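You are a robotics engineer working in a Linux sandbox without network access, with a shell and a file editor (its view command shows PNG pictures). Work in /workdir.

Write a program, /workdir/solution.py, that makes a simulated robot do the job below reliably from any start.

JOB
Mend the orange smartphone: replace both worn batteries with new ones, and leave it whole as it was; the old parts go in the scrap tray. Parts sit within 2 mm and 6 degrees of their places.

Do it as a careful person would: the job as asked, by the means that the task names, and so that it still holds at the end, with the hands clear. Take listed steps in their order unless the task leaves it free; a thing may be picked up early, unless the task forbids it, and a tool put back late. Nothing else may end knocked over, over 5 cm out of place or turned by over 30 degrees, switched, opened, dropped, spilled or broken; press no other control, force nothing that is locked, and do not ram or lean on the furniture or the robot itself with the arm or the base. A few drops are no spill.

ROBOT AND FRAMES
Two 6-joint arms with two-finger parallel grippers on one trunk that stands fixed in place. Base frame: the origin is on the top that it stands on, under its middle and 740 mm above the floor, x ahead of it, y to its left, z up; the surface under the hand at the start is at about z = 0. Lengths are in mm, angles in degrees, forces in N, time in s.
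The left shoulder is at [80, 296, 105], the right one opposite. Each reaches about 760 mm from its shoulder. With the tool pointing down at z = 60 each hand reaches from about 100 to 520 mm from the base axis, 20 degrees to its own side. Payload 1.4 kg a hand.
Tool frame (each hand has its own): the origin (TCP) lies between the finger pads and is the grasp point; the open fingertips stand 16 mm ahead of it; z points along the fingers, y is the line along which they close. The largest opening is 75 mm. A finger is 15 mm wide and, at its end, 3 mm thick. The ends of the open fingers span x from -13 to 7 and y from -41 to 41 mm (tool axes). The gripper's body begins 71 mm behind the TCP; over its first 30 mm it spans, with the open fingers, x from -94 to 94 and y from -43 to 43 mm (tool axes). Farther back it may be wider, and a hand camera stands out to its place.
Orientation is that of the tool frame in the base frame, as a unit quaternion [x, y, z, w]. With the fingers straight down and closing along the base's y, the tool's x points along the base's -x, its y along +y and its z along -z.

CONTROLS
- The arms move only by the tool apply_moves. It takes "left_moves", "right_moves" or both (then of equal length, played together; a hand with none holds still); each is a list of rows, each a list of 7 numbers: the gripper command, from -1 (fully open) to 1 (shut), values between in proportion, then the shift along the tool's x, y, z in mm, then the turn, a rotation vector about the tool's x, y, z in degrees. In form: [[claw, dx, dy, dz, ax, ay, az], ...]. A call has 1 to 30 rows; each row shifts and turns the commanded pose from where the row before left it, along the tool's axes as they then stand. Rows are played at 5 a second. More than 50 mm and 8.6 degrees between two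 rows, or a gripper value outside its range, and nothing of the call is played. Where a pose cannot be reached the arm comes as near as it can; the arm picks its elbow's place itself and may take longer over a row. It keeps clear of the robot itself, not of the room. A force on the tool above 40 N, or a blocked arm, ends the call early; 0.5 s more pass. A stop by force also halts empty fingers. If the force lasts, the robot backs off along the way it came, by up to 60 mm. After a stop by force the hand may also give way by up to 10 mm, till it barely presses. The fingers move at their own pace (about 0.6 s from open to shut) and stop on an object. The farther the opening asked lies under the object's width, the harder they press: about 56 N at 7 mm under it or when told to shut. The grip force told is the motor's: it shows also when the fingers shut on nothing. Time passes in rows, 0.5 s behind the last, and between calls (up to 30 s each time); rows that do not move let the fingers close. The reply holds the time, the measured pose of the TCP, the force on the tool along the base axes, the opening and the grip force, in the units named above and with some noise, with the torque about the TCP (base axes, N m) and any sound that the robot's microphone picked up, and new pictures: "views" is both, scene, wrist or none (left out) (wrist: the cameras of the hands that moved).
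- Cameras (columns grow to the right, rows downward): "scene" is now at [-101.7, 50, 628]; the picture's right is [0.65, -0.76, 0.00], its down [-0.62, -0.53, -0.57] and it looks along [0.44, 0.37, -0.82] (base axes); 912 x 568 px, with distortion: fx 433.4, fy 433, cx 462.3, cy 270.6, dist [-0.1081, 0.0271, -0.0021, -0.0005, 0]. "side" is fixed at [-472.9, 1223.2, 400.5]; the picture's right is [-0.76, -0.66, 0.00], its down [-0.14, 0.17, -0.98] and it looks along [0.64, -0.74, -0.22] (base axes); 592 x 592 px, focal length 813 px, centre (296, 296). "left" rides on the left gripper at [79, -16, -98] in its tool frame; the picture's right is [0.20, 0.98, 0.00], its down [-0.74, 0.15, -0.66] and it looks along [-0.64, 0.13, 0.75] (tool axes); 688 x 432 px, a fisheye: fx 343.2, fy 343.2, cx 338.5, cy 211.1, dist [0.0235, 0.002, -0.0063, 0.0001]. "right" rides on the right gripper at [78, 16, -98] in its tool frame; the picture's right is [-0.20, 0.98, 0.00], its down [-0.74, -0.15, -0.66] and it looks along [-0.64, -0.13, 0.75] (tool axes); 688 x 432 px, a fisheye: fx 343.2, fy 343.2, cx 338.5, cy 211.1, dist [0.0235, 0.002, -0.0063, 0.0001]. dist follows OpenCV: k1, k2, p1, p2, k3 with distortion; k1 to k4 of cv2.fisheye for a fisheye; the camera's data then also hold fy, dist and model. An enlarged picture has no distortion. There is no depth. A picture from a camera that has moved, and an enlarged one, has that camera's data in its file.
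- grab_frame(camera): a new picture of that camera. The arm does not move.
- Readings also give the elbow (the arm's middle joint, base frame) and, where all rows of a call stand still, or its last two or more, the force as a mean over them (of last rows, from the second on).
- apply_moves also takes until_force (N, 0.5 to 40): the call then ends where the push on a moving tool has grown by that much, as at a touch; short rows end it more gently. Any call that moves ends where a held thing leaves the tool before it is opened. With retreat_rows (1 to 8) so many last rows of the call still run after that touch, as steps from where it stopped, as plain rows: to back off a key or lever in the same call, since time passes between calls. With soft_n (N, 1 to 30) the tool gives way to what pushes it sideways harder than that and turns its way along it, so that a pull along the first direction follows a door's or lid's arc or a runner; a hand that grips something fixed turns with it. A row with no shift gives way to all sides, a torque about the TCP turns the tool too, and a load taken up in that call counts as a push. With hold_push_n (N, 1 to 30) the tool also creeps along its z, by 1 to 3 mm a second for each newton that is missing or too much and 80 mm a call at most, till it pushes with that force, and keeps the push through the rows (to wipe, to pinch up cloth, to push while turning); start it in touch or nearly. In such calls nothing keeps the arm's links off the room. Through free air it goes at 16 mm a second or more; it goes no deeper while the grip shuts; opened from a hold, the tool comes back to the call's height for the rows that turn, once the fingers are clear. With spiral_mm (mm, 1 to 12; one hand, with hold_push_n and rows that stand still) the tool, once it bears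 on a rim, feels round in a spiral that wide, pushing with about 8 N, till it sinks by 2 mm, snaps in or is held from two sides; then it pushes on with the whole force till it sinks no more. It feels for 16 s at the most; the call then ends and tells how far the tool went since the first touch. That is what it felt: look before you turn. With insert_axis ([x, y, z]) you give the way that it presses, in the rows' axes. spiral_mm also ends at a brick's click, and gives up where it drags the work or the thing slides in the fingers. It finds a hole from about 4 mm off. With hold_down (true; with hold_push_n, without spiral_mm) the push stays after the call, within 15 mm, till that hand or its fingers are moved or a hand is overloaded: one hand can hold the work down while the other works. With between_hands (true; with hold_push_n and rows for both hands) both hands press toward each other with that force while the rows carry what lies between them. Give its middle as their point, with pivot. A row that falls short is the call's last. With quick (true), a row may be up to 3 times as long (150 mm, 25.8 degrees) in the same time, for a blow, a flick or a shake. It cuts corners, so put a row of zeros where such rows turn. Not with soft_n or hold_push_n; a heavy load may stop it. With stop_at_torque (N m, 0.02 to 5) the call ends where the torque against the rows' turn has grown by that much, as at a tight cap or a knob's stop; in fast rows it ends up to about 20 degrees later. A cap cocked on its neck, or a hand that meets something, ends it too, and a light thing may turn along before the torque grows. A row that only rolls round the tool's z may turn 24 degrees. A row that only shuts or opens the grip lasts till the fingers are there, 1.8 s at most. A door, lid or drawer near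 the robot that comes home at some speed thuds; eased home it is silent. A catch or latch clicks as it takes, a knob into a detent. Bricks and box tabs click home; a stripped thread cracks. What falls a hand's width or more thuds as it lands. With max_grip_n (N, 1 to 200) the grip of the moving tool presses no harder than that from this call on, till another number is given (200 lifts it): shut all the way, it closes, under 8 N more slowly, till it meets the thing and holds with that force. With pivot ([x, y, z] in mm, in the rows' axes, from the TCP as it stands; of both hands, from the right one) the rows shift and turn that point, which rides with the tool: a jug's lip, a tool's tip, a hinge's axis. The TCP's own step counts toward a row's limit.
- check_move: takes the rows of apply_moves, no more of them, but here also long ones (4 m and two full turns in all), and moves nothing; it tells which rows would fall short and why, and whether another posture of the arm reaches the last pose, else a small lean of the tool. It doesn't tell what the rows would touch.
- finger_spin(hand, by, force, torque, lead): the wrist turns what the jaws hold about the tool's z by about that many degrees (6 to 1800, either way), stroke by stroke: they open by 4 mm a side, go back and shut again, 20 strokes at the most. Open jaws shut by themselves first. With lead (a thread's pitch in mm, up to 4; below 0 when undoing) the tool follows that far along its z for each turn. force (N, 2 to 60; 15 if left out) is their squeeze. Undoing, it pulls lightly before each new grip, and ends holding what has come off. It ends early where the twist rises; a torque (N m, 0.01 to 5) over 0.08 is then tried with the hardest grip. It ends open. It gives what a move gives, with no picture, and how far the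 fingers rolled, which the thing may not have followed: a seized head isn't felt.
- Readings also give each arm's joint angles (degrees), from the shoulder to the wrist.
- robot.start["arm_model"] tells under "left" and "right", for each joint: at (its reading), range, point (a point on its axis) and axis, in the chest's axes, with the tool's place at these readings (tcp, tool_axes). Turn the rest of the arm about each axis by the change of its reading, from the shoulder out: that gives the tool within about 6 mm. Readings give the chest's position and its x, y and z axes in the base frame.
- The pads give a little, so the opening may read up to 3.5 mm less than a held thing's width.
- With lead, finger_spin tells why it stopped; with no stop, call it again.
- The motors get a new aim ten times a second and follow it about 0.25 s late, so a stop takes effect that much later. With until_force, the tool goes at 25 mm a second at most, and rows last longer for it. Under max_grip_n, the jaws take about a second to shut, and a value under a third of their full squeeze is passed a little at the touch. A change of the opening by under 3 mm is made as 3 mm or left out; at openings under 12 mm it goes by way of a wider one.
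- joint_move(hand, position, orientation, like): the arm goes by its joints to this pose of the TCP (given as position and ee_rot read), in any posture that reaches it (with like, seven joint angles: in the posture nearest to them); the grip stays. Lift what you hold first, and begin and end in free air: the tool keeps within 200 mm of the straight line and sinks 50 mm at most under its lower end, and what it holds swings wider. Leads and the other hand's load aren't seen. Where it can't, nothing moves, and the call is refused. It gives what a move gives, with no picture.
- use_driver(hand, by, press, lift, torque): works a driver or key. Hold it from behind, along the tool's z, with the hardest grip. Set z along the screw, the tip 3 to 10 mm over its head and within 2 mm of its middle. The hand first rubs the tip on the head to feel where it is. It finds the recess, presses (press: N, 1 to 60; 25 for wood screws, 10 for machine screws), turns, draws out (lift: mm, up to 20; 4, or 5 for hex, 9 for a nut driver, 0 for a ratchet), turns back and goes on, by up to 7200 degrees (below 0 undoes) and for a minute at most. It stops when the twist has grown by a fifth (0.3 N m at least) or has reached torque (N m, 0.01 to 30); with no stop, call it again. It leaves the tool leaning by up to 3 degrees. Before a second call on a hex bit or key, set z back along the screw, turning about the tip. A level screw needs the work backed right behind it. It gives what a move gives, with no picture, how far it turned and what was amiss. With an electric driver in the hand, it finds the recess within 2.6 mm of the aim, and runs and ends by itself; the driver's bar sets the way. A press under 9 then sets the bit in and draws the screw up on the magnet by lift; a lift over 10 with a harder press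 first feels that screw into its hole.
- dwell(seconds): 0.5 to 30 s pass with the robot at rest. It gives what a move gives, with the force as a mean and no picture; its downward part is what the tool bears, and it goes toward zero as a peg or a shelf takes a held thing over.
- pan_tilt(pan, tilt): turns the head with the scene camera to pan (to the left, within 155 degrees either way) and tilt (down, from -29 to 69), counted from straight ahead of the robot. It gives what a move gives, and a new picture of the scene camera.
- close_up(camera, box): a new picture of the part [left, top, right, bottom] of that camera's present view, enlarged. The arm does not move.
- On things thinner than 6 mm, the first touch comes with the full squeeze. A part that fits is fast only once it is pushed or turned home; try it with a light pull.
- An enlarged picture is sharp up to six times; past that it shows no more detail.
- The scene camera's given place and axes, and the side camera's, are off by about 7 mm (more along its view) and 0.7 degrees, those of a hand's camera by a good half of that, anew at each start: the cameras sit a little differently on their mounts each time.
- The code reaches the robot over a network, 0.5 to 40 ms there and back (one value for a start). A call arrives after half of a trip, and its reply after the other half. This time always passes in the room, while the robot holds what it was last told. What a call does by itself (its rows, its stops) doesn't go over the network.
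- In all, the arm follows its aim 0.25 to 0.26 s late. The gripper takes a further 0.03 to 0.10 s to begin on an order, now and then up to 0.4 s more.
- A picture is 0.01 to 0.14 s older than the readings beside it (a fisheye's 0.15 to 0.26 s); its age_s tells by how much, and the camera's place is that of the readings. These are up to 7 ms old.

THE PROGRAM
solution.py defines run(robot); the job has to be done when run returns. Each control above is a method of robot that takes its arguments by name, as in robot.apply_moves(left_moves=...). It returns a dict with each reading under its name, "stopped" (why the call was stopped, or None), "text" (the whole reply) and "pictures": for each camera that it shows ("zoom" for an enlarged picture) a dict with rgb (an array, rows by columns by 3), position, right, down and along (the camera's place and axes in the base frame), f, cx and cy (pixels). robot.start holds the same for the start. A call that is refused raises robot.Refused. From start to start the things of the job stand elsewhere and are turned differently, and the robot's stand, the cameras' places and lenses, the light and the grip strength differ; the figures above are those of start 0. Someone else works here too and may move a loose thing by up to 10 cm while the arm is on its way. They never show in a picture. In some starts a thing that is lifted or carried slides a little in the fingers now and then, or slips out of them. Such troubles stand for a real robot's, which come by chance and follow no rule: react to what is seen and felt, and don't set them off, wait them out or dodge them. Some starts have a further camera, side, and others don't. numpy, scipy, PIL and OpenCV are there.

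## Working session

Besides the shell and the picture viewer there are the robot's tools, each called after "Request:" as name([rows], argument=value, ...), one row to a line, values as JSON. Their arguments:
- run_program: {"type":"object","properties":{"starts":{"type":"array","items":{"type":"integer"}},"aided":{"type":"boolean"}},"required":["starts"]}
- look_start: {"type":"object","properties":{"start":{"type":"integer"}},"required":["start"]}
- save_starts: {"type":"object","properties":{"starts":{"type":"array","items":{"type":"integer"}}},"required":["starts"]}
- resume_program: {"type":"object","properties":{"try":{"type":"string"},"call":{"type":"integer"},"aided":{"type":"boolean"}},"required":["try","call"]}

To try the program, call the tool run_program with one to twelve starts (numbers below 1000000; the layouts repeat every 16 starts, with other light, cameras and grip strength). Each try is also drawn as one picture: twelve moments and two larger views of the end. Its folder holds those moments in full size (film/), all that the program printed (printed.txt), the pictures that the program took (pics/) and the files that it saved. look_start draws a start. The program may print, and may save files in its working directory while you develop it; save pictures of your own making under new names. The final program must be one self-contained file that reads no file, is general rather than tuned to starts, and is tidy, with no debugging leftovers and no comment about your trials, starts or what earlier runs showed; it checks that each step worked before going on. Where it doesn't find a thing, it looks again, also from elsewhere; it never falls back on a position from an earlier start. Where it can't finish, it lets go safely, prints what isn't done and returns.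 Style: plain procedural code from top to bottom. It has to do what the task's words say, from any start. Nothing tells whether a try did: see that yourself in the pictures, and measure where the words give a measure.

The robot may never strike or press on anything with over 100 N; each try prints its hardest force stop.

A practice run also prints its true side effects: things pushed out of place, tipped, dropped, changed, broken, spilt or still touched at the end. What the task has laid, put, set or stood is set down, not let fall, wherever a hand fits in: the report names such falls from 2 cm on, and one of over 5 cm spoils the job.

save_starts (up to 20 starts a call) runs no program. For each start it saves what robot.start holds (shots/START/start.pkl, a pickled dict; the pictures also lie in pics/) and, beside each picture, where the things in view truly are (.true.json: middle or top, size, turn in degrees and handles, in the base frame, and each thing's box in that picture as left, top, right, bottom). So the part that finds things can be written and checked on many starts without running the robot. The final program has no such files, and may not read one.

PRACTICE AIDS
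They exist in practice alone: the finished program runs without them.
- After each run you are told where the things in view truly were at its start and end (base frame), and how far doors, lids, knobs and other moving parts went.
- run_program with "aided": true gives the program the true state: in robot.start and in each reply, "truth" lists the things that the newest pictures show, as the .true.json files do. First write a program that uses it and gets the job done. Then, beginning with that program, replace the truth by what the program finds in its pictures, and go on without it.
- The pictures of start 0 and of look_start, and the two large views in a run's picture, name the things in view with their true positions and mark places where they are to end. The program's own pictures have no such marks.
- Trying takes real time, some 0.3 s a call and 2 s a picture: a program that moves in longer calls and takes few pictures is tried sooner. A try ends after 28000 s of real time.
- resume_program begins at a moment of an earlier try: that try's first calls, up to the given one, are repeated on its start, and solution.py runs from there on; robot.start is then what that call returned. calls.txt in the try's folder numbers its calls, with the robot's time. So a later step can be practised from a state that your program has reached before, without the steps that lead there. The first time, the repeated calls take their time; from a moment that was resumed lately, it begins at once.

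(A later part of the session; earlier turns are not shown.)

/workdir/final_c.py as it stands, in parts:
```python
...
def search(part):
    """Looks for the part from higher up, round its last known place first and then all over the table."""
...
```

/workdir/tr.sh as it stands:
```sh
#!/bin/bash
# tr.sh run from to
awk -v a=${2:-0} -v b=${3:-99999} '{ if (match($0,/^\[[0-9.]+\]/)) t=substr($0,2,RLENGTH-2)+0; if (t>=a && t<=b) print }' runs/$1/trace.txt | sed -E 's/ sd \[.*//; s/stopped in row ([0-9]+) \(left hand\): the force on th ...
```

View /workdir/tmp/sheet031.png

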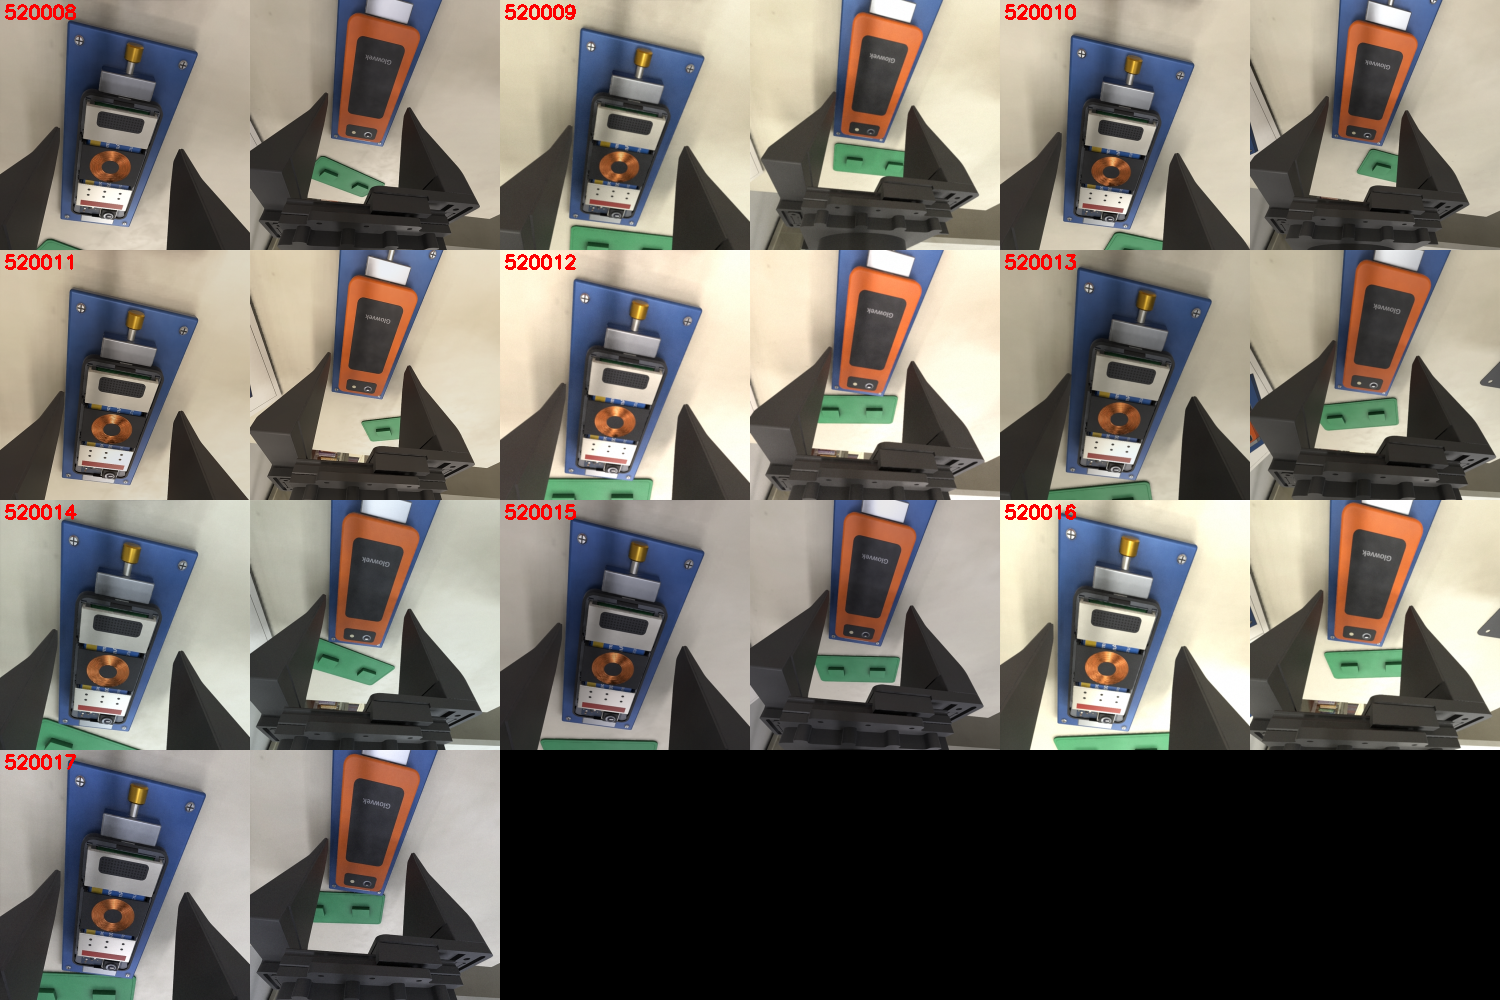

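Request:
resume_program(try="031_start520009", call=1)

```text
start 520009: the program ran to its end; ended at 627 s after 495 calls; force stops 0; side effects: none; picture: runs/033_start520009/film.png
truly, at the start (base frame, mm): blue battery middle [318.0, 516.0, 14.0], turned -90.0 degrees; blue battery middle [238.0, 515.0, 14.0], turned -90.0 degrees; phone cover middle [319.0, 348.0, 29.0], turned -90.0 degrees; scrap tray top [349.0, 163.0, 4.0], turned -90.0 degrees; power bank cover middle [404.0, -188.0, 10.0], turned -90.0 degrees; black work mat middle [354.0, -188.0, 2.0], turned -90.0 degrees; scrap tray middle [349.0, 163.0, 11.0], turned -90.0 degrees; power bank case middle [312.0, -188.0, 10.0], turned -90.0 degrees; orange phone leaflet middle [584.0, 379.0, 133.0], turned -93.0 degrees; power bank leaflet middle [583.0, -188.0, 133.0], turned -90.0 degrees; green parts mat middle [278.0, 515.0, 5.0], turned -90.0 degrees; charge display middle [389.0, -8.0, 14.0], turned -90.0 degrees; small parts mat middle [349.0, -8.0, 5.0], turned -90.0 degrees; charger board middle [315.0, -8.0, 14.0], turned -90.0 degrees
truly, at the end (base frame, mm): blue battery middle [319.0, 355.0, 26.0], turned -90.0 degrees; blue battery middle [319.0, 322.0, 26.0], turned -90.0 degrees; phone cover middle [319.0, 348.0, 29.0], turned -90.0 degrees; worn battery middle [371.0, 163.0, 8.0], turned 180.0 degrees; worn battery middle [324.0, 162.0, 8.0], turned -180.0 degrees; scrap tray top [349.0, 163.0, 4.0], turned -90.0 degrees; power bank cover middle [404.0, -188.0, 10.0], turned -90.0 degrees; black work mat middle [354.0, -188.0, 2.0], turned -90.0 degrees; power bank case middle [312.0, -188.0, 10.0], turned -90.0 degrees; green parts mat middle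 [278.0, 515.0, 5.0], turned -89.0 degrees; power bank leaflet middle [583.0, -188.0, 133.0], turned -90.0 degrees; scrap tray middle [349.0, 163.0, 11.0], turned -90.0 degrees; orange phone leaflet middle [584.0, 379.0, 133.0], turned -93.0 degrees; charge display middle [389.0, -8.0, 14.0], turned -90.0 degrees; small parts mat middle [349.0, -8.0, 5.0], turned -90.0 degrees; charger board middle [315.0, -8.0, 14.0], turned -90.0 degrees
Trying again, since the new battery has slipped out.
Trying again, since the shield has slipped out.
```

```bash
cd /workdir && cp final_c.py solution.py; ./tr.sh 033_start520009 150 240 | grep -v "^[a-z]" | grep "steer\|GRIPPED\|max_grip\|mount" | sed -E 's/ F \[[^]]*\]//; s/ err \[[^]]*\]//' | cut -c1-130 | head -30; grep mount runs/033_start520009/trace.txt | cut -c1-120; echo; echo "tip z at worn-battery closings (ok / not ok):"; python - <<'E'
import glob,re
ok=[];bad=[]
for f in glob.glob('/workdir/runs/0[23][0-9]_*/trace.txt'):
    L=open(f).read().split('\n')
    for i,l in enumerate(L):
        if 'GRIPPED worn' in l or 'grip on the worn' in l:
            k=i-1 if 'GRIPPED' in l else i-2
            m=re.search(r' w ([\d.]+) hand \[([^\]]*)\]',L[k])
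            if m:
                h=list(map(float,m[2].split()))
                if abs(h[0])<6 and abs(h[1])<40: (ok if 'GRIPPED' in l else bad).append((round(h[2],1),float(m[1]),round(h[0],1),round(h[1])))
print(len(ok),sorted(z for z,*_ in ok)); print(bad)
E
```

```text
[156.9] move 1 {'max_grip_n': 22} w 59.5 hand [-365.9 167.47 13.48 0.17 -0.49 116.45] 
[168.3] move 1 {'max_grip_n': 22} w 44.5 hand [-3.07 -23.14 56.83 0.03 0.16 0.5] 
[171.7] steer 0 [2.27 -2.7 1.02 0.86 -0.06 -0.41]
[174.5] steer 1 [-0.52 1.02 -0.72 -0.18 -0.1 -0.56]
[177.8] steer 0 [-0.2 -0.06 0.36 -0.16 0.11 0.23]
[179.0] move 1 {'max_grip_n': 22} w 39.3 hand [-0.05 -21.89 25.78 -1.09 0.15 0.46] 
[179.0] GRIPPED worn battery [0.05 -26.26 28.68 -0.85 0.12 0.07] seat (0, -26, 29) grip [0.18 -3.95 2.63 0.16 -0.11 -0.23] 39.3
[198.4] move 1 {'max_grip_n': 22} w 52.4 hand [14.33 -182.4 9.45 0.28 -0.32 -89.89] 
[208.5] move 1 {'max_grip_n': 22} w 45.1 hand [1.81 5.71 57.2 0.33 -0.45 -0.34] 
[211.9] steer 0 [0.31 -0.94 1.01 0.02 -0.54 -0.15]
[214.9] steer 0 [-0.16 0.29 0.13 0.02 -0.07 -0.23]
[216.0] move 1 {'max_grip_n': 22} w 39.3 hand [0.22 6.42 26.17 -0.86 0.43 0.09] 
[216.0] GRIPPED worn battery [0.04 6.11 29.04 -0.71 0.35 0.16] seat (0, 7, 29) grip [0.17 -0.28 2.87 -0.02 0.07 0.23] 39.3
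[233.0] move 1 {'max_grip_n': 22} w 52.4 hand [57.71 -181.69 9.04 -0. 0.15 -90.48] 
[12.3] mount [-2.56  3.3  -6.65 -0.05 -0.05  0.07] 1.0

tip z at worn-battery closings (ok / not ok):
74 [25.1, 25.1, 25.3, 25.3, 25.3, 25.4, 25.4, 25.4, 25.5, 25.5, 25.5, 25.5, 25.6, 25.6, 25.6, 25.6, 25.6, 25.6, 25.6, 25.6, 25.7, 25.7, 25.7, 25.7, 25.7, 25.7, 25.7, 25.8, 25.8, 25.8, 25.8, 25.8, 25.8, 25.9, 25.9, 25.9, 25.9, 25.9, 25.9, 25.9, 26.0, 26.0, 26.0, 26.1, 26.1, 26.1, 26.1, 26.1, 26.1, 26.1, 26.2, 26.2, 26.2, 26.2, 26.2, 26.2, 26.3, 26.3, 26.3, 26.3, 26.4, 26.5, 26.6, 26.6, 26.7, 26.7, 27.1, 27.2, 27.2, 28.5, 28.9, 29.0, 29.3, 29.5]
[(25.1, 43.1, 0.2, -22), (25.5, 42.5, 0.4, -22)]
```

```bash
cd /workdir && cmp solution.py final_c.py && wc -l solution.py && python -m py_compile solution.py && grep -n -i -E "open\(|truth|pickle|imwrite|imread|DEV|debug|start [0-9]|trial" solution.py; sed -n 1,330p solution.py
```

```text
935 solution.py
"""Replaces the two worn batteries of the orange smartphone, with the left arm.

The cover and the three parts that bridge the batteries are taken off and parked on the table, the worn
batteries go into the scrap tray, the new ones into the phone, and the parked parts go back in reverse order.
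The arm's readings are too coarse for that, so the hand is steered by its camera, which fits the edges of the
parts and of the clamp plate under the phone. Lengths are in mm and angles in degrees; poses are 4 x 4 matrices.
"""
from contextlib import suppress
from itertools import combinations_with_replacement
from types import SimpleNamespace

import cv2
import numpy as np
from numpy.linalg import inv, norm
from scipy.spatial.transform import Rotation

# ---------------------------------------------------------------- the things

TABLE, BLACK, ORANGE, COPPER = (190, 188, 175), (52, 52, 54), (205, 100, 48), (175, 95, 45)
WHITE, METAL, RED = (195, 193, 180), (175, 175, 168), (170, 45, 45)
CELL_BLUE, CELL_YELLOW, DULL, DULL_YELLOW = (45, 72, 120), (130, 112, 50), (135, 128, 105), (130, 115, 52)

# Unit steps in the first three of the tones by which colours are compared.
LIGHT, BLUE, WARM = np.eye(4)[:3]

# A part's frame lies in the middle of its top; the fingers close along its x and reach depth below its top.
# A mark is (colour, colour under it, x, y, width, length, corner radius, turn).
# A rim is (axis, height, edge radius, change of tones) of the sides that stand out from what lies behind them.
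COVER = dict(name='cover', size=(58, 132, 10), depth=6.5, colour=ORANGE, rim=None,
             marks=[(BLACK, ORANGE, 0, -14, 40, 78, 5, 0), (BLACK, ORANGE, 0, 51, 38, 20, 4, 0)])
SPEAKER = dict(name='speaker', size=(48, 26, 8.4), depth=4.8, colour=WHITE, rim=None,
               marks=[(BLACK, WHITE, 0, -5.2, 32, 12, 3, 0)])
COIL = dict(name='coil', size=(48, 36, 8.4), depth=4.8, colour=BLACK, rim=(1, 1.5, 0.3, -(LIGHT + BLUE + WARM) / 3),
            marks=[(COPPER, BLACK, 0, 0, 33, 33, 16.5, 0), (BLACK, COPPER, 0, 0, 14, 14, 7, 0)])
SHIELD = dict(name='shield', size=(48, 30, 8.4), depth=4.8, colour=METAL, rim=None,
              marks=[(RED, METAL, 0, 9.5, 40, 7, 0, 0)]
              + [(BLACK, METAL, x, y, 2.3, 2.3, 1.15, 0) for x in (-14, 0, 14) for y in (-9, -2)])
WORN_CELL = dict(name='worn battery', size=(40, 30, 7), depth=3, colour=DULL, rim=None,
                 marks=[(DULL_YELLOW, DULL, 14.83, 0, 7.65, 27.3, 0, 0)]
                 + [(RED, DULL, -3.6, 0, 30, 2, 0, turn) for turn in (-41.5, 41.5)])
NEW_CELL = dict(name='new battery', size=(40, 30, 7), depth=3, colour=CELL_BLUE, rim=(0, 7, 1, 0.6 * BLUE),
                marks=[(CELL_YELLOW, CELL_BLUE, 14.83, 0, 7.65, 27.3, 0, 0)])


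# ---------------------------------------------------------------- geometry

def pose(place=(0, 0, 0), turn=(0, 0, 0)):
    T = np.eye(4)
    T[:3, :3] = Rotation.from_rotvec(turn, degrees=True).as_matrix()
    T[:3, 3] = place
    return T


def level(place, yaw):
    return pose(place, (0, 0, yaw))


def place_of(T):
    return T[:3, 3].copy()


def turn_of(T):
    return Rotation.from_matrix(T[:3, :3]).as_rotvec(degrees=True)


def yaw_of(T):
    return np.degrees(np.arctan2(T[1, 0], T[0, 0]))


def tilt_of(T):
    return np.degrees(np.arccos(np.clip(T[2, 2], -1, 1)))


def wrap(angle):
    return (angle + 180) % 360 - 180


def apply(T, points):
    return np.asarray(points, float) @ T[:3, :3].T + T[:3, 3]


def outline(x, y, width, length, radius, turn=0, spacing=1.5):
    """Points and outward normals round a rectangle with rounded corners."""
    points, normals = [], []
    half = np.array([width, length, 0]) / 2
    for quarter in range(4):
        out, along = level((0, 0, 0), 90 * quarter)[:3, :2].T
        straight = abs(along) @ half - max(radius, 1)
        count = round(2 * straight / spacing)
        for i in range(count):
            normals.append(out)
            points.append(out * half + along * straight * ((2 * i + 1) / count - 1))
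        count = max(round(radius * np.pi / 2 / spacing), 2) if radius > 1 else 0
        for i in range(count):
            angle = (i + 0.5) / count * np.pi / 2
            normals.append(out * np.cos(angle) + along * np.sin(angle))
            points.append((out + along) * (half - radius) + radius * normals[-1])
    T = level((x, y, 0), turn)
    return apply(T, points), np.array(normals) @ T[:3, :3].T


def silhouette(points, normals, bottom, top, radius, eye):
    """The outline of a slab with rounded edges as it shows from the eye."""
    points = points - radius * normals
    faces_eye = np.sum((eye - points) * normals, 1) > radius
    points[:, 2] = np.where(faces_eye, bottom + radius, top - radius)
    out = np.cross(np.cross([0, 0, 1], normals), eye - points)
    out *= (np.sign(np.sum(out * normals, 1)) / norm(out, axis=1))[:, None]
    return points + radius * out, normals


# ---------------------------------------------------------------- pictures

def camera_pose(pic):
    T = pose(pic['position'])
    T[:3, :3] = Rotation.from_matrix(np.array([pic['right'], pic['down'], pic['along']]).T).as_matrix()
    return T


def pixels(pic, points):
    """Where points, given in the camera's frame, show in its picture."""
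    xy = points[..., :2] / np.maximum(points[..., 2:], 1)
    if pic.get('model') == 'radial':
        r2 = np.minimum(np.sum(xy * xy, -1, keepdims=True), 4)
        xy = xy * (1 + pic['dist'][0] * r2 + pic['dist'][1] * r2 ** 2)
    return xy * pic['f'] + [pic['cx'], pic['cy']]


def tones(rgb):
    """Brightness, blueness, warmth and greenness, in logs so that shade and exposure hardly matter."""
    r, g, b = np.moveaxis(np.log(np.asarray(rgb, np.float32) + 8), -1, 0)
    return np.stack([(r + g + b) / 3, np.maximum(b - r, 0), np.maximum(r - b, 0), g - (r + b) / 2], -1)


def top_view(pic, camera, plane, reach, scale=1.0):
    """The picture as seen square on a plane; columns run along the plane's x, rows along its y."""
    steps = np.arange(-round(reach * scale), round(reach * scale) + 1) / scale
    x, y = np.meshgrid(steps, steps)
    at = pixels(pic, apply(inv(camera) @ plane, np.dstack([x, y, 0 * x]))).astype(np.float32)
    return cv2.remap(pic['soft'], at[..., 0], at[..., 1], cv2.INTER_LINEAR, borderValue=TABLE)


def soften(pic):
    return dict(pic, soft=cv2.GaussianBlur(pic['rgb'].astype(np.float32), (0, 0), 0.7))


def edge_set(points, normals, step, along=None):
    """Edge samples: place, normal, direction, and the change of tones from outside to inside."""
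    along = np.cross([0, 0, 1], normals) if along is None else along
    return np.hstack([points, normals, along, np.tile(step / (step @ step), (len(points), 1))])


def plate_edges(eye):
    """The blue clamp plate and its sliding jaw, in the phone's frame."""
    plate = silhouette(*outline(0, 0, 84, 200.2, 0, spacing=3), 4.6, 8.9, 1.9, eye)
    points, normals = silhouette(*outline(0, -73.5, 34.75, 11.9, 0), 19.2, 21.2, 0.5, eye)
    free = normals[:, 1] < 0.5
    return np.vstack([edge_set(*plate, 0.7 * BLUE), edge_set(points[free], normals[free], 0.7 * LIGHT - 0.5 * BLUE)])


def part_edges(part, eye):
    """The marks on a part and its rim, in its own frame."""
    sets = [edge_set(*outline(*shape), tones(colour) - tones(under)) for colour, under, *shape in part.marks]
    if part.rim:
        axis, height, radius, step = part.rim
        points, normals = outline(0, 0, *part.size[:2], 0)
        clear = abs(normals[:, axis]) > 0.5
        sets.append(edge_set(*silhouette(points[clear], normals[clear], -height, 0, radius, eye), step))
    return np.vstack(sets)


def finger_edges(opening):
    """The lower edges of the pads and the outer edges of the fingertips, in the tool's frame."""
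    sets, along = [], np.linspace(0, 1, 12)[:, None]
    for side in (-1, 1):
        for start, stretch, normal in (((5, opening / 2, 16), (-9, 0, 0), -1),
                                       ((7, opening / 2 + 3.04, 14), (0, 2.16, -12), 1)):
            start, stretch = np.array([start, stretch]) * [1, side, 1]
            sets.append(edge_set(start + along * stretch, np.tile([0, normal * side, 0], (12, 1)), -LIGHT,
                                 np.tile(stretch / norm(stretch), (12, 1))))
    return np.vstack(sets)


def find_edges(pic, seen_from, edges, reach):
    """Looks across each edge sample, up to reach pixels, for its change of tones."""
    points, normals, along, steps = np.split(edges, [3, 6, 9], 1)
    at = pixels(pic, apply(seen_from, points))
    along = pixels(pic, apply(seen_from, points + 0.1 * along)) - at
    along /= norm(along, axis=1)[:, None]
    across = along[:, ::-1] * [1, -1]
    across *= np.sign(np.sum(across * (pixels(pic, apply(seen_from, points + 0.1 * normals)) - at), 1))[:, None]
    offsets = np.arange(-reach - 4, reach + 5)
    colours = 0
    for aside in (-1.5, 0, 1.5):
        cut = (at[:, None] + offsets[:, None] * across[:, None] + aside * along[:, None]).astype(np.float32)
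        colours += cv2.remap(pic['soft'], cut[..., 0], cut[..., 1], cv2.INTER_LINEAR, borderMode=cv2.BORDER_REPLICATE) / 3
    height = np.sum(tones(colours) * steps[:, None], 2)
    drop = np.lib.stride_tricks.sliding_window_view(height, 9, 1) @ [0, 0.3, 0.4, 0.3, 0, -0.3, -0.4, -0.3, 0]
    best = np.argmax(drop * (1 - 0.4 * (offsets[4:-4] / reach) ** 2), 1)
    rows = np.arange(len(edges))
    window = colours[rows[:, None], best[:, None] + np.arange(9)]
    outside = window[:, -2:].mean(1, keepdims=True)
    change = window[:, :2].mean(1, keepdims=True) - outside
    inside_share = np.sum((window[:, 1:-1] - outside) * change, 2) / np.maximum(np.sum(change ** 2, 2), 1)
    found = at + (offsets[best + 4] - 3.5 + np.clip(inside_share, 0, 1).sum(1))[:, None] * across
    in_view = (found > 4).all(1) & (found < np.array(pic['rgb'].shape[1::-1]) - 5).all(1)
    return found, across, in_view & (drop[rows, best] > 0.35)


def fit(pic, before, after, edges_for, spread, reaches):
    """Finds the small shift with which before @ shift @ after lays a model on the picture.

    Returns the shift and the share of the model's edges that then agree with the picture."""
    x, spread = np.zeros(6), np.array(spread, float)
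    for reach in reaches:
        seen_from = before @ pose(x[:3], x[3:]) @ after
        edges = edges_for(place_of(inv(seen_from)))
        found, across, good = find_edges(pic, seen_from, edges, reach)

        def misses(v):
            at = pixels(pic, apply(before @ pose(v[:3], v[3:]) @ after, edges[good, :3]))
            return np.sum((at - found[good]) * across[good], 1)

        for i in range(8):
            miss = misses(x)
            slope = np.array([misses(x + 1e-3 * unit) - miss for unit in np.eye(6)]) / 1e-3
            weighted = slope / (1 + (miss / max(reach * 0.65 ** i, 1)) ** 2) ** 2
            x = x - np.linalg.solve(weighted @ slope.T + np.diag(spread ** -2), weighted @ miss + x / spread ** 2)
    return pose(x[:3], x[3:]), np.sum(abs(misses(x)) < 1.2) / len(edges)


def fit_part(pic, camera, part, guess, spread, reaches):
    """The part's pose near a guess, and the share of its edges that agree with the picture."""
    shift, agreed = fit(pic, inv(camera) @ guess, np.eye(4), lambda eye: part_edges(part, eye), spread, reaches)
    return guess @ shift, agreed


def coloured_area(pic, camera, around, reach, is_colour, size):
    """Pose of the patch of a colour, whole or in two pieces, that best fits a size; its x runs along its length."""
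    mask = is_colour(*np.moveaxis(tones(top_view(pic, camera, around, reach)), -1, 0)).astype(np.uint8)
    mask = cv2.morphologyEx(mask, cv2.MORPH_OPEN, np.ones((3, 3), np.uint8))
    pieces = [c for c in cv2.findContours(mask, cv2.RETR_EXTERNAL, cv2.CHAIN_APPROX_SIMPLE)[0] if cv2.contourArea(c) > 350]
    best, least = None, 35
    for pair in combinations_with_replacement(pieces, 2):
        middle, sides, angle = cv2.minAreaRect(np.vstack(pair))
        miss = abs(max(sides) - size[0]) + abs(min(sides) - size[1])
        if miss < least:
            yaw = (angle + 90 * (sides[0] < sides[1]) + 90) % 180 - 90
            best, least = around @ level((*(np.array(middle) - reach), 0), yaw), miss
    return best


def is_red(light, blue, warm, green):
    return (warm > 0.6) & (green < -0.25)


def is_green(light, blue, warm, green):
    return (green > 0.3) & (blue < 0.7) & (warm < 0.3)


def template(part):
    """The part's top, painted at one pixel to the millimetre."""
    half = np.array(part.size[:2]) // 2 - 1
    image = np.full((*(4 * (2 * half[::-1] + 1)), 3), part.colour, np.float32)
    for colour, _, *shape in part.marks:
        corners = (outline(*shape, spacing=0.3)[0][:, :2] + half) * 4 + 1.5
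        cv2.fillPoly(image, [np.round(corners).astype(np.int32)], colour)
    return tones(cv2.GaussianBlur(cv2.resize(image, None, fx=0.25, fy=0.25, interpolation=cv2.INTER_AREA), (0, 0), 0.8))


def matches(pic, camera, part, around, reach, turn):
    """Likeness and pose of the places that look most like the part, within reach and turn of a pose."""
    wanted = template(part)
    margin = max(wanted.shape) // 2
    found = []
    for yaw in sorted(np.arange(-turn, turn + 1, 6), key=abs):
        plane = around @ pose(turn=(0, 0, yaw))
        view = tones(cv2.GaussianBlur(top_view(pic, camera, plane, reach + margin), (0, 0), 0.6))
        product = cv2.matchTemplate(view, wanted - wanted.mean((0, 1)), cv2.TM_CCORR)
        area = wanted.shape[1::-1]
        cut = tuple(slice(n // 2, -(n // 2)) for n in wanted.shape[:2])
        variance = (cv2.blur(view ** 2, area) - cv2.blur(view, area) ** 2).sum(2)[cut]
        likeness = 2 * product / np.prod(area) / (variance + wanted.var((0, 1)).sum())
        for _ in range(3):
            _, best, _, at = cv2.minMaxLoc(likeness)
            found.append((best, plane @ pose((*(np.array(at) - np.array(likeness.shape[::-1]) // 2), 0))))
            cv2.circle(likeness, at, 20, -1, -1)
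    kept = []
    for best, where in sorted(found, key=lambda match: -match[0]):
        if best > 0.45 and all(norm(place_of(where) - place_of(other)) > 20 for _, other in kept):
            kept.append((best, where))
    return kept[:4]


# ---------------------------------------------------------------- the arm

# The hand's frame lies between the fingertips, z up, x along the closing line; the camera looks along its y.
TIP = pose((0.75, 0, 16), np.array([180, -180, 0]) / np.sqrt(2))
NEAR_VIEW, WIDE_VIEW = [180, 0, 500, 320], [128, 0, 560, 432]
SHOULDER_OUT, SHOULDER_UP, UPPER_ARM, FOREARM, WRIST_TO_TIP = 18, 105, 264, 252, 256
CARRY = 48        # height of the fingertips on the way from place to place
NEAREST = 162     # least distance from the arm's axis at which the gripper clears the arm's foot
MOST_ROLL = 114   # range of the last wrist joint, either way

# What is known of the robot and the room; get_ready sets it up.
S = SimpleNamespace()


class Setback(Exception):
    """A step did not work, and may be tried again."""


class Blocked(Exception):
    """The arm has met something in what should be free air."""


def remember(reply):
    """Takes in a reply's readings and sounds, and notices when the held part is gone."""
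    S.read = pose(reply['left_position'], Rotation.from_quat(reply['left_ee_rot']).as_rotvec(degrees=True)) @ TIP
    S.width = reply['left_gripper_width']
    S.reply = reply
    for said in reply['text'].splitlines():
        if said.startswith('heard'):
            S.heard += [sound for sound in ('snap', 'pop') if sound in said]
    if S.held and (S.width < S.held.size[0] - 6 or 'left the tool' in str(reply['stopped'])):
        part, S.held = S.held, None
        part.at = hand() @ S.grip
        part.at[2, 3] = 34 if over_phone(part.at) else part.size[2] + 3
        raise Setback(f'the {part.name} has slipped out')
```

```bash
cd /workdir && sed -n 330,760p solution.py
```

```text
def polar(place):
    """Distance and direction of a place from the arm's upright axis."""
    x, y = place[:2] - S.axis
    return np.hypot(x, y), np.degrees(np.arctan2(y, x))


def from_polar(radius, direction, height):
    return np.r_[S.axis + apply(level((0, 0, 0), direction), (radius, 0, 0))[:2], height]


def over_phone(T):
    return S.phone is not None and (abs(place_of(inv(S.phone) @ T)[:2]) < (45, 85)).all()


def slant_at(T):
    """The error of the read orientation, which turns with the arm."""
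    heading = level((0, 0, 0), polar(place_of(T))[1])[:3, :3]
    return heading @ S.slant @ heading.T


def hand():
    """Where the hand truly is: the reading, put right by what the camera last showed."""
    T = pose(place_of(S.read) + S.offset)
    T[:3, :3] = slant_at(S.read) @ S.read[:3, :3]
    return T


def as_read(T):
    """What the readings show when the hand truly has this pose."""
    read = pose(place_of(T) - S.offset)
    read[:3, :3] = slant_at(read).T @ T[:3, :3]
    return read


def correct_hand(T):
    """Notes the error of the readings, given the hand's true pose."""
    heading = level((0, 0, 0), polar(place_of(S.read))[1])[:3, :3]
    S.offset = place_of(T) - place_of(S.read)
    S.slant = heading.T @ T[:3, :3] @ S.read[:3, :3].T @ heading


def shifted(T, by):
    return pose(by) @ T


def follow(path, **options):
    """Plays one row for each hand pose of the path, and tells why it was stopped, if it was."""
    tools = [S.read @ inv(TIP)] + [as_read(T) @ inv(TIP) for T in path]
    steps = [inv(a) @ b for a, b in zip(tools, tools[1:])]
    rows = [[float(v) for v in (1 - S.opening / 37.5, *place_of(step), *turn_of(step))] for step in steps]
    for first in range(0, len(rows), 30):
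        remember(S.robot.apply_moves(left_moves=rows[first:first + 30], **options))
        if S.reply['stopped']:
            break
    return S.reply['stopped']


def set_fingers(opening):
    S.opening = min(opening, 75)
    follow([hand()], max_grip_n=22)


def line(start, goal, stride):
    """A straight path in steps of no more than stride."""
    turn = turn_of(inv(start) @ goal)
    shift = place_of(goal) - place_of(start)
    count = int(max(norm(shift) / stride, norm(turn) / 6)) + 1
    return [shifted(start, shift * i / count) @ pose(turn=turn * i / count) for i in range(1, count + 1)]


def move_up(by, stride, **options):
    return follow(line(hand(), shifted(hand(), (0, 0, by)), stride), **options)


def rise(height=CARRY):
    for _ in range(3):
        if hand()[2, 3] < height - 4:
            move_up(height - hand()[2, 3], 8)


def hop(goal, straight):
    """Comes down on a goal afresh and always by the same way, since the joints stick in small moves.

    The way's last stretch begins at the offset straight from the goal."""
    start = hand()
    aside = (place_of(start) - place_of(goal)) * [1, 1, 0]
    if norm(aside) < 1.5:
        goal = shifted(goal, 0.35 * aside)
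    above = shifted(goal, straight)
    clear = shifted(start, (0, 0, max(above[2, 3] + 4 - start[2, 3], 0)))
    top = shifted(above, apply(level((0, 0, 8), polar(place_of(goal))[1]), (0, -3, 0)))
    way = line(start, clear, 5) + line(clear, top, 5) + line(top, above, 4.6) + line(above, shifted(goal, (0, 0, -2)), 4.6)
    follow(way + [goal], until_force=8)


def within_reach(T):
    """Leans a hand pose outward where the wrist could not bend far enough to point straight down."""
    radius, direction = polar(place_of(T))
    for lean in np.arange(0, 40, 1.0):
        backward = np.array([-np.sin(np.radians(lean)), np.cos(np.radians(lean))])
        wrist = np.array([radius - SHOULDER_OUT, T[2, 3] - SHOULDER_UP]) + WRIST_TO_TIP * backward
        span = norm(wrist)
        bend = np.arccos(np.clip((span ** 2 + FOREARM ** 2 - UPPER_ARM ** 2) / (2 * span * FOREARM), -1, 1))
        if np.degrees(np.arctan2(wrist[1], wrist[0]) - bend) - lean < 5:
            break
    leaning = pose(turn=apply(level((0, 0, 0), direction), (0, -lean, 0))) @ T
    leaning[:3, 3] = T[:3, 3]
    return leaning


def roll_of(T):
    """The angle of the last wrist joint for a hand pose."""
    return wrap(yaw_of(T) + 90 - polar(place_of(T))[1])


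def swing(goal):
    """Moves the hand on an arc about the arm's axis, so that it stays within its reach and its roll."""
    start = hand()
    a, b = (np.array([*polar(place_of(T)), T[2, 3], roll_of(T)]) for T in (start, goal))
    count = int(max(abs(b - a) / [25, min(1400 / max(a[0], b[0]), 6), 25, 12])) + 1
    corners = [start]
    for i in range(1, count):
        radius, direction, height, roll = a + (b - a) * i / count
        corners.append(within_reach(level(from_polar(radius, direction, height), roll + direction - 90)))
    corners.append(goal)
    if follow([T for here, there in zip(corners, corners[1:]) for T in line(here, there, 40)]):
        raise Blocked('the arm was stopped on its way')


def look(box=NEAR_VIEW):
    """Takes a picture with the hand's camera, once the arm has come to rest."""
    remember(S.robot.dwell(seconds=0.5))
    S.pic = soften(S.robot.close_up(camera='left', box=box)['pictures']['zoom'])


def hand_camera():
    return hand() @ S.mount


def see_plate():
    """Puts the hand's pose right from the clamp plate in the last picture."""
    best, most = None, 0.18
    for along in (0, -7, 7):
        guess = shifted(hand(), (0, along, 0))
        shift, agreed = fit(S.pic, inv(S.mount), inv(guess) @ S.phone, plate_edges, (2, 2, 2, 0.4, 0.4, 0.4), (20, 8, 4))
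        if agreed > most:
            best, most = guess @ inv(shift), agreed + 0.02
    if best is not None:
        correct_hand(best)
    return best is not None


# ---------------------------------------------------------------- finding things

def overview():
    pic = soften(S.robot.grab_frame(camera='scene')['pictures']['scene'])
    return pic, camera_pose(pic)


def map_table(pic, eye):
    """Notes where the table round the arm shows bare, at one pixel to the millimetre; what the arm hides stays as noted."""
    view = tones(top_view(pic, eye, pose((*S.axis, 0)), 400))
    usual = np.median(view[150:400, 400:600], (0, 1))
    bare = (abs(view - usual) < (0.45, 0.12, 0.15, 0.1)).all(2).astype(np.uint8)
    joints = np.array([(*S.axis, 0), (*S.axis, SHOULDER_UP), S.reply['left_elbow'],
                       apply(hand(), (0, 0, WRIST_TO_TIP)), place_of(hand())])
    grown = eye[2, 3] / (eye[2, 3] - joints[:, 2:])
    cast = ((place_of(eye) + (joints - place_of(eye)) * grown)[:, :2] - S.axis + 400).astype(int)
    hidden = cv2.circle(np.zeros_like(bare), (400 - S.axis).astype(int), 75, 1, -1)
    for a, b, scale in zip(cast, cast[1:], (grown[:-1, 0] + grown[1:, 0]) / 2):
        cv2.line(hidden, a, b, 1, int(90 * scale))
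    S.bare = np.where(hidden, S.bare, bare).astype(np.uint8)


def draw_in():
    """Brings the hand near the arm's foot, clear of the leaflet."""
    swing(level(from_polar(230, polar(place_of(hand()))[1], 110), yaw_of(hand())))


def get_ready(robot):
    """Swings the arm aside and finds from the fingers how the camera sits on the hand."""
    vars(S).update(robot=robot, offset=np.zeros(3), slant=np.eye(3), opening=75, held=None, heard=[],
                   phone=None, bare=0, taken=[])
    remember(robot.start)
    S.axis = np.array(robot.start['arm_model']['left']['point'][0][:2]) + robot.start['chest position'][:2]
    S.mount = inv(S.read) @ camera_pose(robot.start['pictures']['left'])
    draw_in()
    map_table(*overview())
    eye = pose(place_of(S.mount))
    best, most = None, 0.6
    for direction in (80, 95, 110):
        swing(level(from_polar(230, direction, 110), direction))
        look()
        shift, agreed = fit(S.pic, inv(S.mount) @ eye, inv(eye) @ inv(TIP), lambda _: finger_edges(S.width),
                            (4, 4, 4, 0.3, 0.3, 0.3), (48, 24, 12, 6, 3))
        if agreed > most:
            best, most = shift, agreed
        if most > 0.95:
            break
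    if best is None:
        raise Setback('the camera does not show the fingers')
    S.mount = eye @ inv(best) @ inv(eye) @ S.mount


def seat_of(part):
    return S.phone @ pose(part.seat)


def glance(part):
    """Takes a picture that has room for the part; over the phone, it also puts the hand's pose right."""
    look(WIDE_VIEW if part.size[1] > 100 else NEAR_VIEW)
    if over_phone(hand()):
        see_plate()


def guesses(part, around, reach, turn):
    """The expected pose first, then the poses that look like the part."""
    yield around
    yield from (where for _, where in matches(S.pic, hand_camera(), part, around, reach, turn))


def can_be(part, where):
    """Tells the part from its twin, and from its pictures on the leaflet that leans behind the phone."""
    twins = [other.at for other in S.parts if other is not part and other.name == part.name and other.at is not None]
    in_front = S.phone is not None and where[0, 3] < S.phone[0, 3] + 100
    return (in_front or tilt_of(where) < 6) and all(norm(place_of(where) - place_of(twin)) > 15 for twin in twins)


def recognise(part, around, reach, turn):
    """Sets the part's pose from the last picture, if it shows there within reach and turn of a pose."""
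    best, most = None, 0.55
    spread = (4, 4, 6, 0.4, 0.4, 0.6) if part is S.held else (4, 4, 6, 1.5, 1, 3)
    for guess in guesses(part, around, reach, turn):
        where, agreed = fit_part(S.pic, hand_camera(), part, guess, spread, (14, 7, 3))
        if agreed < 0.88:
            askew, better = fit_part(S.pic, hand_camera(), part, where, (6, 6, 10, 12, 12, 8), (20, 10, 5, 3))
            if better > max(agreed + 0.1, 0.65):
                where, agreed = askew, better
        if agreed > most and can_be(part, where):
            best, most = where, agreed
        if most > 0.85:
            break
    if best is not None:
        part.at = best
    return best is not None


def lies_flat(part):
    return tilt_of(part.at) < 5


def expected(part):
    return level(place_of(part.at), yaw_of(part.at)) if lies_flat(part) else part.at


def hover_over(T, height):
    """The hand pose above a part's pose, turned half round if the wrist cannot roll that far."""
    above = level((*place_of(T)[:2], height), yaw_of(T))
    return above if abs(roll_of(above)) < MOST_ROLL else above @ pose(turn=(0, 0, 180))


def see_again(part):
    """Goes over the part's last known place and looks for it there."""
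    rise()
    swing(hover_over(part.at, max(CARRY, part.at[2, 3] + 25)))
    glance(part)
    return recognise(part, expected(part), 28, 12)


def search(part):
    """Looks for the part from higher up, round its last known place first and then all over the table."""
    radius, direction = polar(place_of(part.at))
    spots = [(np.clip(radius - 45 + out, 185, 320), np.clip(direction + side, -75, 130))
             for out, side in ((0, 0), (75, 0), (-60, 0), (35, -20), (35, 20))]
    spots += [(190, d) for d in range(-72, 121, 32)] + [(320, d) for d in range(110, -71, -20)]
    spots += [(255, d) for d in range(-72, 121, 24)]
    views = [S.phone @ pose((0, y, 110)) for y in (-25, 25)] if over_phone(part.at) else []
    views += [level(from_polar(radius, direction, 130), direction - 90) for radius, direction in spots]
    rise(100)
    set_fingers(75)
    for view in views:
        swing(within_reach(view))
        look(WIDE_VIEW)
        middle = apply(view, (0, 55, 0))[:2]
        planes = [pose((*middle, height)) for height in (part.size[2] + 3, 34)]
        if over_phone(view):
            planes += [S.phone @ pose((48 * side, 0, 20), (0, 24 * side, 0)) for side in (-1, 1)]
        if any(recognise(part, plane, 130, 180) for plane in planes):
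            return
    raise Setback(f'the {part.name} was not found')


def find(part):
    for _ in range(3):
        if see_again(part):
            return
        search(part)
    raise Setback(f'the {part.name} was not found')


def find_phone(cover):
    """Finds the cover from afar and from near by, and takes the phone's frame from it."""
    pic, eye = overview()
    map_table(pic, eye)
    search_middle = pose((330, 330, cover.seat[2]))
    cover.at = next((where for _, where in matches(pic, eye, cover, search_middle, 180, 12)), search_middle)
    find(cover)
    S.phone = level((*place_of(cover.at)[:2], 0), yaw_of(cover.at))
    correct_hand(seat_of(cover) @ inv(cover.at) @ hand())
    if not see_plate():
        raise Setback('the clamp under the phone was not found')


def find_area(is_colour, size, height, name):
    """Finds a coloured thing with the head's camera, moving the arm out of the way if need be."""
    for direction in (None, -60, 100):
        if direction is not None:
            rise(100)
            swing(level(from_polar(220, direction, 100), direction))
            remember(S.robot.dwell(seconds=0.5))
        found = coloured_area(*overview(), pose((300, 350, height)), 350, is_colour, size)
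        if found is not None:
            return found
    raise Setback(f'the {name} was not found')


def find_tray():
    S.tray = find_area(is_red, (135, 110), 15, 'scrap tray')


# ---------------------------------------------------------------- handling parts

def see_lying(part):
    glance(part)
    if not recognise(part, expected(part), 14, 0):
        raise Setback(f'the {part.name} is not where it was')


def see_held(part):
    glance(part)
    if not recognise(part, hand() @ S.grip, 12, 6):
        raise Setback(f'the {part.name} does not show in the hand')
    S.grip = inv(hand()) @ part.at


def steer(see, goal, within, straight=(0, 0, 0)):
    """Moves and looks by turns until the hand is at its goal."""
    for step in range(8):
        hop(goal(), straight)
        see()
        miss = inv(goal()) @ hand()
        if (abs(place_of(miss)) < np.array(within) * (1 + step / 8)).all() and norm(turn_of(miss)) < 1.2 + step / 4:
            return
    raise Setback('the hand does not come to its goal')


def take(part):
    """Grips a part that has just been seen, and lifts it."""
    turned = 180 * (abs(wrap(yaw_of(hand()) - yaw_of(part.at))) > 90)
    gap = part.gap if over_phone(part.at) and lies_flat(part) else 12
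    depth, leeway = (part.depth, 0.7) if lies_flat(part) else (0.8 * part.depth, 0.3 * part.depth)
    hold = level((0, part.hold, -depth), turned)
    set_fingers(part.size[0] + gap)
    steer(lambda: see_lying(part), lambda: part.at @ hold @ pose((0, 0, depth + 4)), (0.3 * gap, 3, 2.5))
    steer(lambda: see_lying(part), lambda: part.at @ hold, (1.5, 2, leeway), part.at[:3, 2] * (depth + 2))
    S.grip = inv(hand()) @ part.at
    set_fingers(0)
    if abs(S.width + 0.5 - part.size[0]) > 1.7:
        set_fingers(part.size[0] + gap)
        raise Setback(f'the grip on the {part.name} is not right')
    S.held = part
    move_up(16, 2)
    rise()
    see_held(part)


def drag_out(part):
    """Slides a part that lies too near the arm's foot for a grip outward, with the shut fingertips on its top."""
    radius, direction = polar(place_of(part.at))
    touch = level(from_polar(radius + 6, direction, part.at[2, 3] + 10), direction - 45)
    set_fingers(0)
    swing(level(from_polar(radius + 6, direction, CARRY), direction - 45))
    steer(lambda: see_lying(part), lambda: touch, (4, 4, 4))
    lower()
    way = from_polar(NEAREST + 25, direction, 0) - from_polar(radius, direction, 0)
    follow(line(hand(), shifted(hand(), way), 2), hold_push_n=5)
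    part.at = shifted(part.at, way)
    rise()
    set_fingers(75)


def carry(goal):
    """Brings the held part over a pose."""
    rise()
    above = goal @ inv(S.grip)
    above[2, 3] = CARRY
    swing(above)


def let_go(gap):
    """Opens the fingers by gap and lifts them off the part."""
    part, S.held = S.held, None
    part.at = hand() @ S.grip
    set_fingers(part.size[0] + gap)
    move_up(14, 3)


def lower():
    """Goes down until the hand bears on something."""
    for _ in range(8):
        before = hand()[2, 3]
        if move_up(-18, 1.5, until_force=4) and before - hand()[2, 3] < 1:
            return


def set_down(part, goal):
    """Lowers the held part until it rests, and lets go."""
    follow(line(hand(), shifted(goal @ inv(S.grip), (0, 0, 14)), 6), until_force=8)
    lower()
    if (hand() @ S.grip)[2, 3] > goal[2, 3] + 15:
        raise Setback(f'something is in the way of the {part.name}')
    let_go(12)
    see_lying(part)


def free_spot(part):
    """A bare place near the phone and well within reach, with room for the part and the fingers."""
    rim = outline(0, 0, part.size[0] + 16, part.size[1], 0, spacing=5)[0]
    free = cv2.distanceTransform(S.bare, cv2.DIST_L2, 5)
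```

```bash
cd /workdir && sed -n 760,1300p solution.py; ls -d runs/* 2>/dev/null | tail -5; ls
```

```text
    free = cv2.distanceTransform(S.bare, cv2.DIST_L2, 5)
    best, least = None, np.inf
    for radius in range(185, 310, 10):
        for direction in range(-80, 120, 3):
            spot = level(from_polar(radius, direction, part.size[2]), direction)
            points = apply(spot, np.vstack([rim, rim / 2]))
            column, row = np.round(points[:, :2] - S.axis + 400).astype(int).T
            room = free[row, column].min() - 8
            for other in S.parts:
                if other is not part and other.at is not None:
                    outside = abs(apply(inv(other.at), points)[:, :2]) - np.array(other.size[:2]) / 2 - (8, 0)
                    room = min(room, norm(np.maximum(outside, 0), axis=1).min())
            cost = norm(place_of(spot) - place_of(S.phone)) - 15 * min(room, 22) + 5 * max(245 - radius, 0)
            if room > 8 and cost < least and all(norm(place_of(spot) - taken) > 50 for taken in S.taken):
                best, least = spot, cost
    if best is None:
        raise Setback(f'there is no room for the {part.name}')
    return best


def park(part):
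    """Lays the held part on the table; a spot that it finds taken is not tried again."""
    map_table(*overview())
    spot = free_spot(part)
    carry(spot)
    S.taken.append(place_of(spot))
    set_down(part, spot)
    if not lies_flat(part):
        raise Setback(f'the {part.name} lies on something')
    S.taken.pop()


def in_tray(part):
    inside = inv(S.tray) @ part.at
    return (abs(place_of(inside)[:2]) < (50, 35)).all() and part.at[2, 3] < 24


def scrap(part):
    """Lays the held battery in its half of the tray."""
    for _ in range(3):
        tray = S.tray
        spot = level((*apply(tray, (25 * np.sign(part.seat[1]), 0, 0))[:2], 4 + part.size[2]), yaw_of(tray) - 90)
        carry(spot)
        look(WIDE_VIEW)
        seen = coloured_area(S.pic, hand_camera(), pose((*place_of(tray)[:2], 20)), 170, is_red, (130, 100))
        if seen is None:
            find_tray()
            continue
        S.tray = seen
        if norm((place_of(seen) - place_of(tray))[:2]) < 10:
            set_down(part, spot)
            break
    if S.held or not in_tray(part):
        raise Setback(f'the {part.name} is not in the tray')


def near_seat(part, aside, above):
    """Whether the part was last seen within so much of its place in the phone."""
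    miss = inv(seat_of(part)) @ part.at
    return abs(miss[:2, 3]).max() < aside and miss[2, 3] < above and norm(turn_of(miss)) < 5


def snapped():
    return S.heard[-1:] == ['snap']


def push_home(part):
    """Pushes on the middle of the part with the shut fingertips, harder each time, until it snaps."""
    rise()
    set_fingers(0)
    above = hover_over(seat_of(part), part.seat[2] + 7)
    steer(lambda: glance(part), lambda: above, (2.5, 3, 2))
    for force in (18, 25, 32):
        if not snapped():
            move_up(-44, 1.5, until_force=force)
    rise()
    set_fingers(75)


def insert(part):
    """Lays the held part between its guides and pushes it home."""
    seat = seat_of(part)
    if abs(roll_of(seat @ inv(S.grip))) > MOST_ROLL or tilt_of(S.grip) > 12 or abs(S.grip[2, 0]) > 0.06:
        raise Setback(f'the {part.name} sits badly in the hand')
    carry(seat)
    see_held(part)
    S.heard.clear()
    for _ in range(6):
        steer(lambda: see_held(part), lambda: shifted(seat, (0, 0, 6)) @ inv(S.grip), (1, 1, 1.5))
        hop(shifted(seat, (0, 0, -1)) @ inv(S.grip), (0, 0, 6))
        see_held(part)
        if snapped() or near_seat(part, 1.2, 2.4):
            break
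        move_up(8, 4)
    else:
        raise Setback(f'the {part.name} does not go in')
    let_go(part.gap)
    see_lying(part)
    for _ in range(2):
        if part.snaps and not snapped() and near_seat(part, 1.5, 2.4):
            push_home(part)
            see_lying(part)
    if not near_seat(part, 2, 1.3) or (part.snaps and not snapped()):
        raise Setback(f'the {part.name} is not home')


# ---------------------------------------------------------------- the job

def move_part(part, step):
    """Takes a part and does a step with it, beginning afresh after a setback."""
    for tries_left in range(6, -1, -1):
        try:
            if S.held:
                park(part)
            if S.opening == 0:
                rise()
                set_fingers(75)
            find(part)
            if polar(place_of(part.at))[0] < NEAREST:
                drag_out(part)
                find(part)
            if step is not scrap or not in_tray(part):
                take(part)
                step(part)
            return
        except Setback as trouble:
            if not tries_left:
                raise
            print(f'Trying again, since {trouble}.')


def withdraw():
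    """Puts down what the hand still holds and lifts it clear."""
    troubles = (Setback, Blocked, S.robot.Refused)
    with suppress(*troubles):
        if S.held:
            park(S.held)
    with suppress(*troubles):
        if S.held:
            lower()
            let_go(12)
    with suppress(*troubles):
        rise(100)
        draw_in()


def make_part(kind, y, z, gap, hold=0):
    """A part with its seat in the phone's frame, the room for the fingers there, and where along it they hold."""
    return SimpleNamespace(**kind, seat=(0, y, z), gap=gap, hold=hold, snaps=z > 30, at=None)


def run(robot):
    cover = make_part(COVER, 0, 34, 12, -12)
    bridges = [make_part(SPEAKER, -47, 30.6, 8), make_part(COIL, -11, 30.6, 8), make_part(SHIELD, 27, 30.6, 8)]
    worn = [make_part(WORN_CELL, -26, 29, 5, 4), make_part(WORN_CELL, 7, 29, 5)]
    new = [make_part(NEW_CELL, -26, 29, 5, 4), make_part(NEW_CELL, 7, 29, 5)]
    S.parts = [cover] + bridges + worn + new
    steps = ([(part, park) for part in [cover] + bridges] + [(part, scrap) for part in worn]
             + [(part, insert) for part in new + bridges[::-1] + [cover]])
    try:
        get_ready(robot)
        find_tray()
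        find_phone(cover)
        for part in [cover] + bridges + worn:
            part.at = seat_of(part)
        while steps:
            part, step = steps[0]
            if part.at is None:
                mat = find_area(is_green, (160, 90), 10, 'mat')
                for cell, side in zip(new, (-40, 40)):
                    cell.at = mat @ pose((side, 0, 7))
            move_part(part, step)
            steps.pop(0)
    except (Setback, Blocked, robot.Refused) as trouble:
        print(f'Stopped: {trouble}. Not done:', ', '.join(f'{step.__name__} the {part.name}' for part, step in steps))
    withdraw()
runs/031_start520014
runs/031_start520015
runs/031_start520016
runs/031_start520017
runs/033_start520009
__pycache__
bundle.py
chk.py
d1.py
dev.py
dv.py
e1.py
e2.py
e3.py
e4.py
e5.py
e6.py
e7.py
fin.sh
final_a.py
final_b.py
final_c.py
lib0.py
mk.sh
mont.py
p1.py
p1_023.py
p1_try.py
p2.py
p3.py
p3_020.py
p3x.py
pics
probe.py
res.py
runs
shots
sil.py
sm.sh
sol_024.py
solution.py
sq.py
start0
t1.py
t10.py
t11.py
t12.py
t13.py
t14.py
t15.py
t16.py
t17.py
t18.py
t19.py
t2.py
t20.py
t21.py
t22.py
t23.py
t24.py
t3.py
t30.py
t31.py
t32.py
t33.py
t34.py
t35.py
t4.py
t5.py
t6.py
t7.py
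t8.py
t9.py
tmp
tr.sh
v1.py
vis0.py
```

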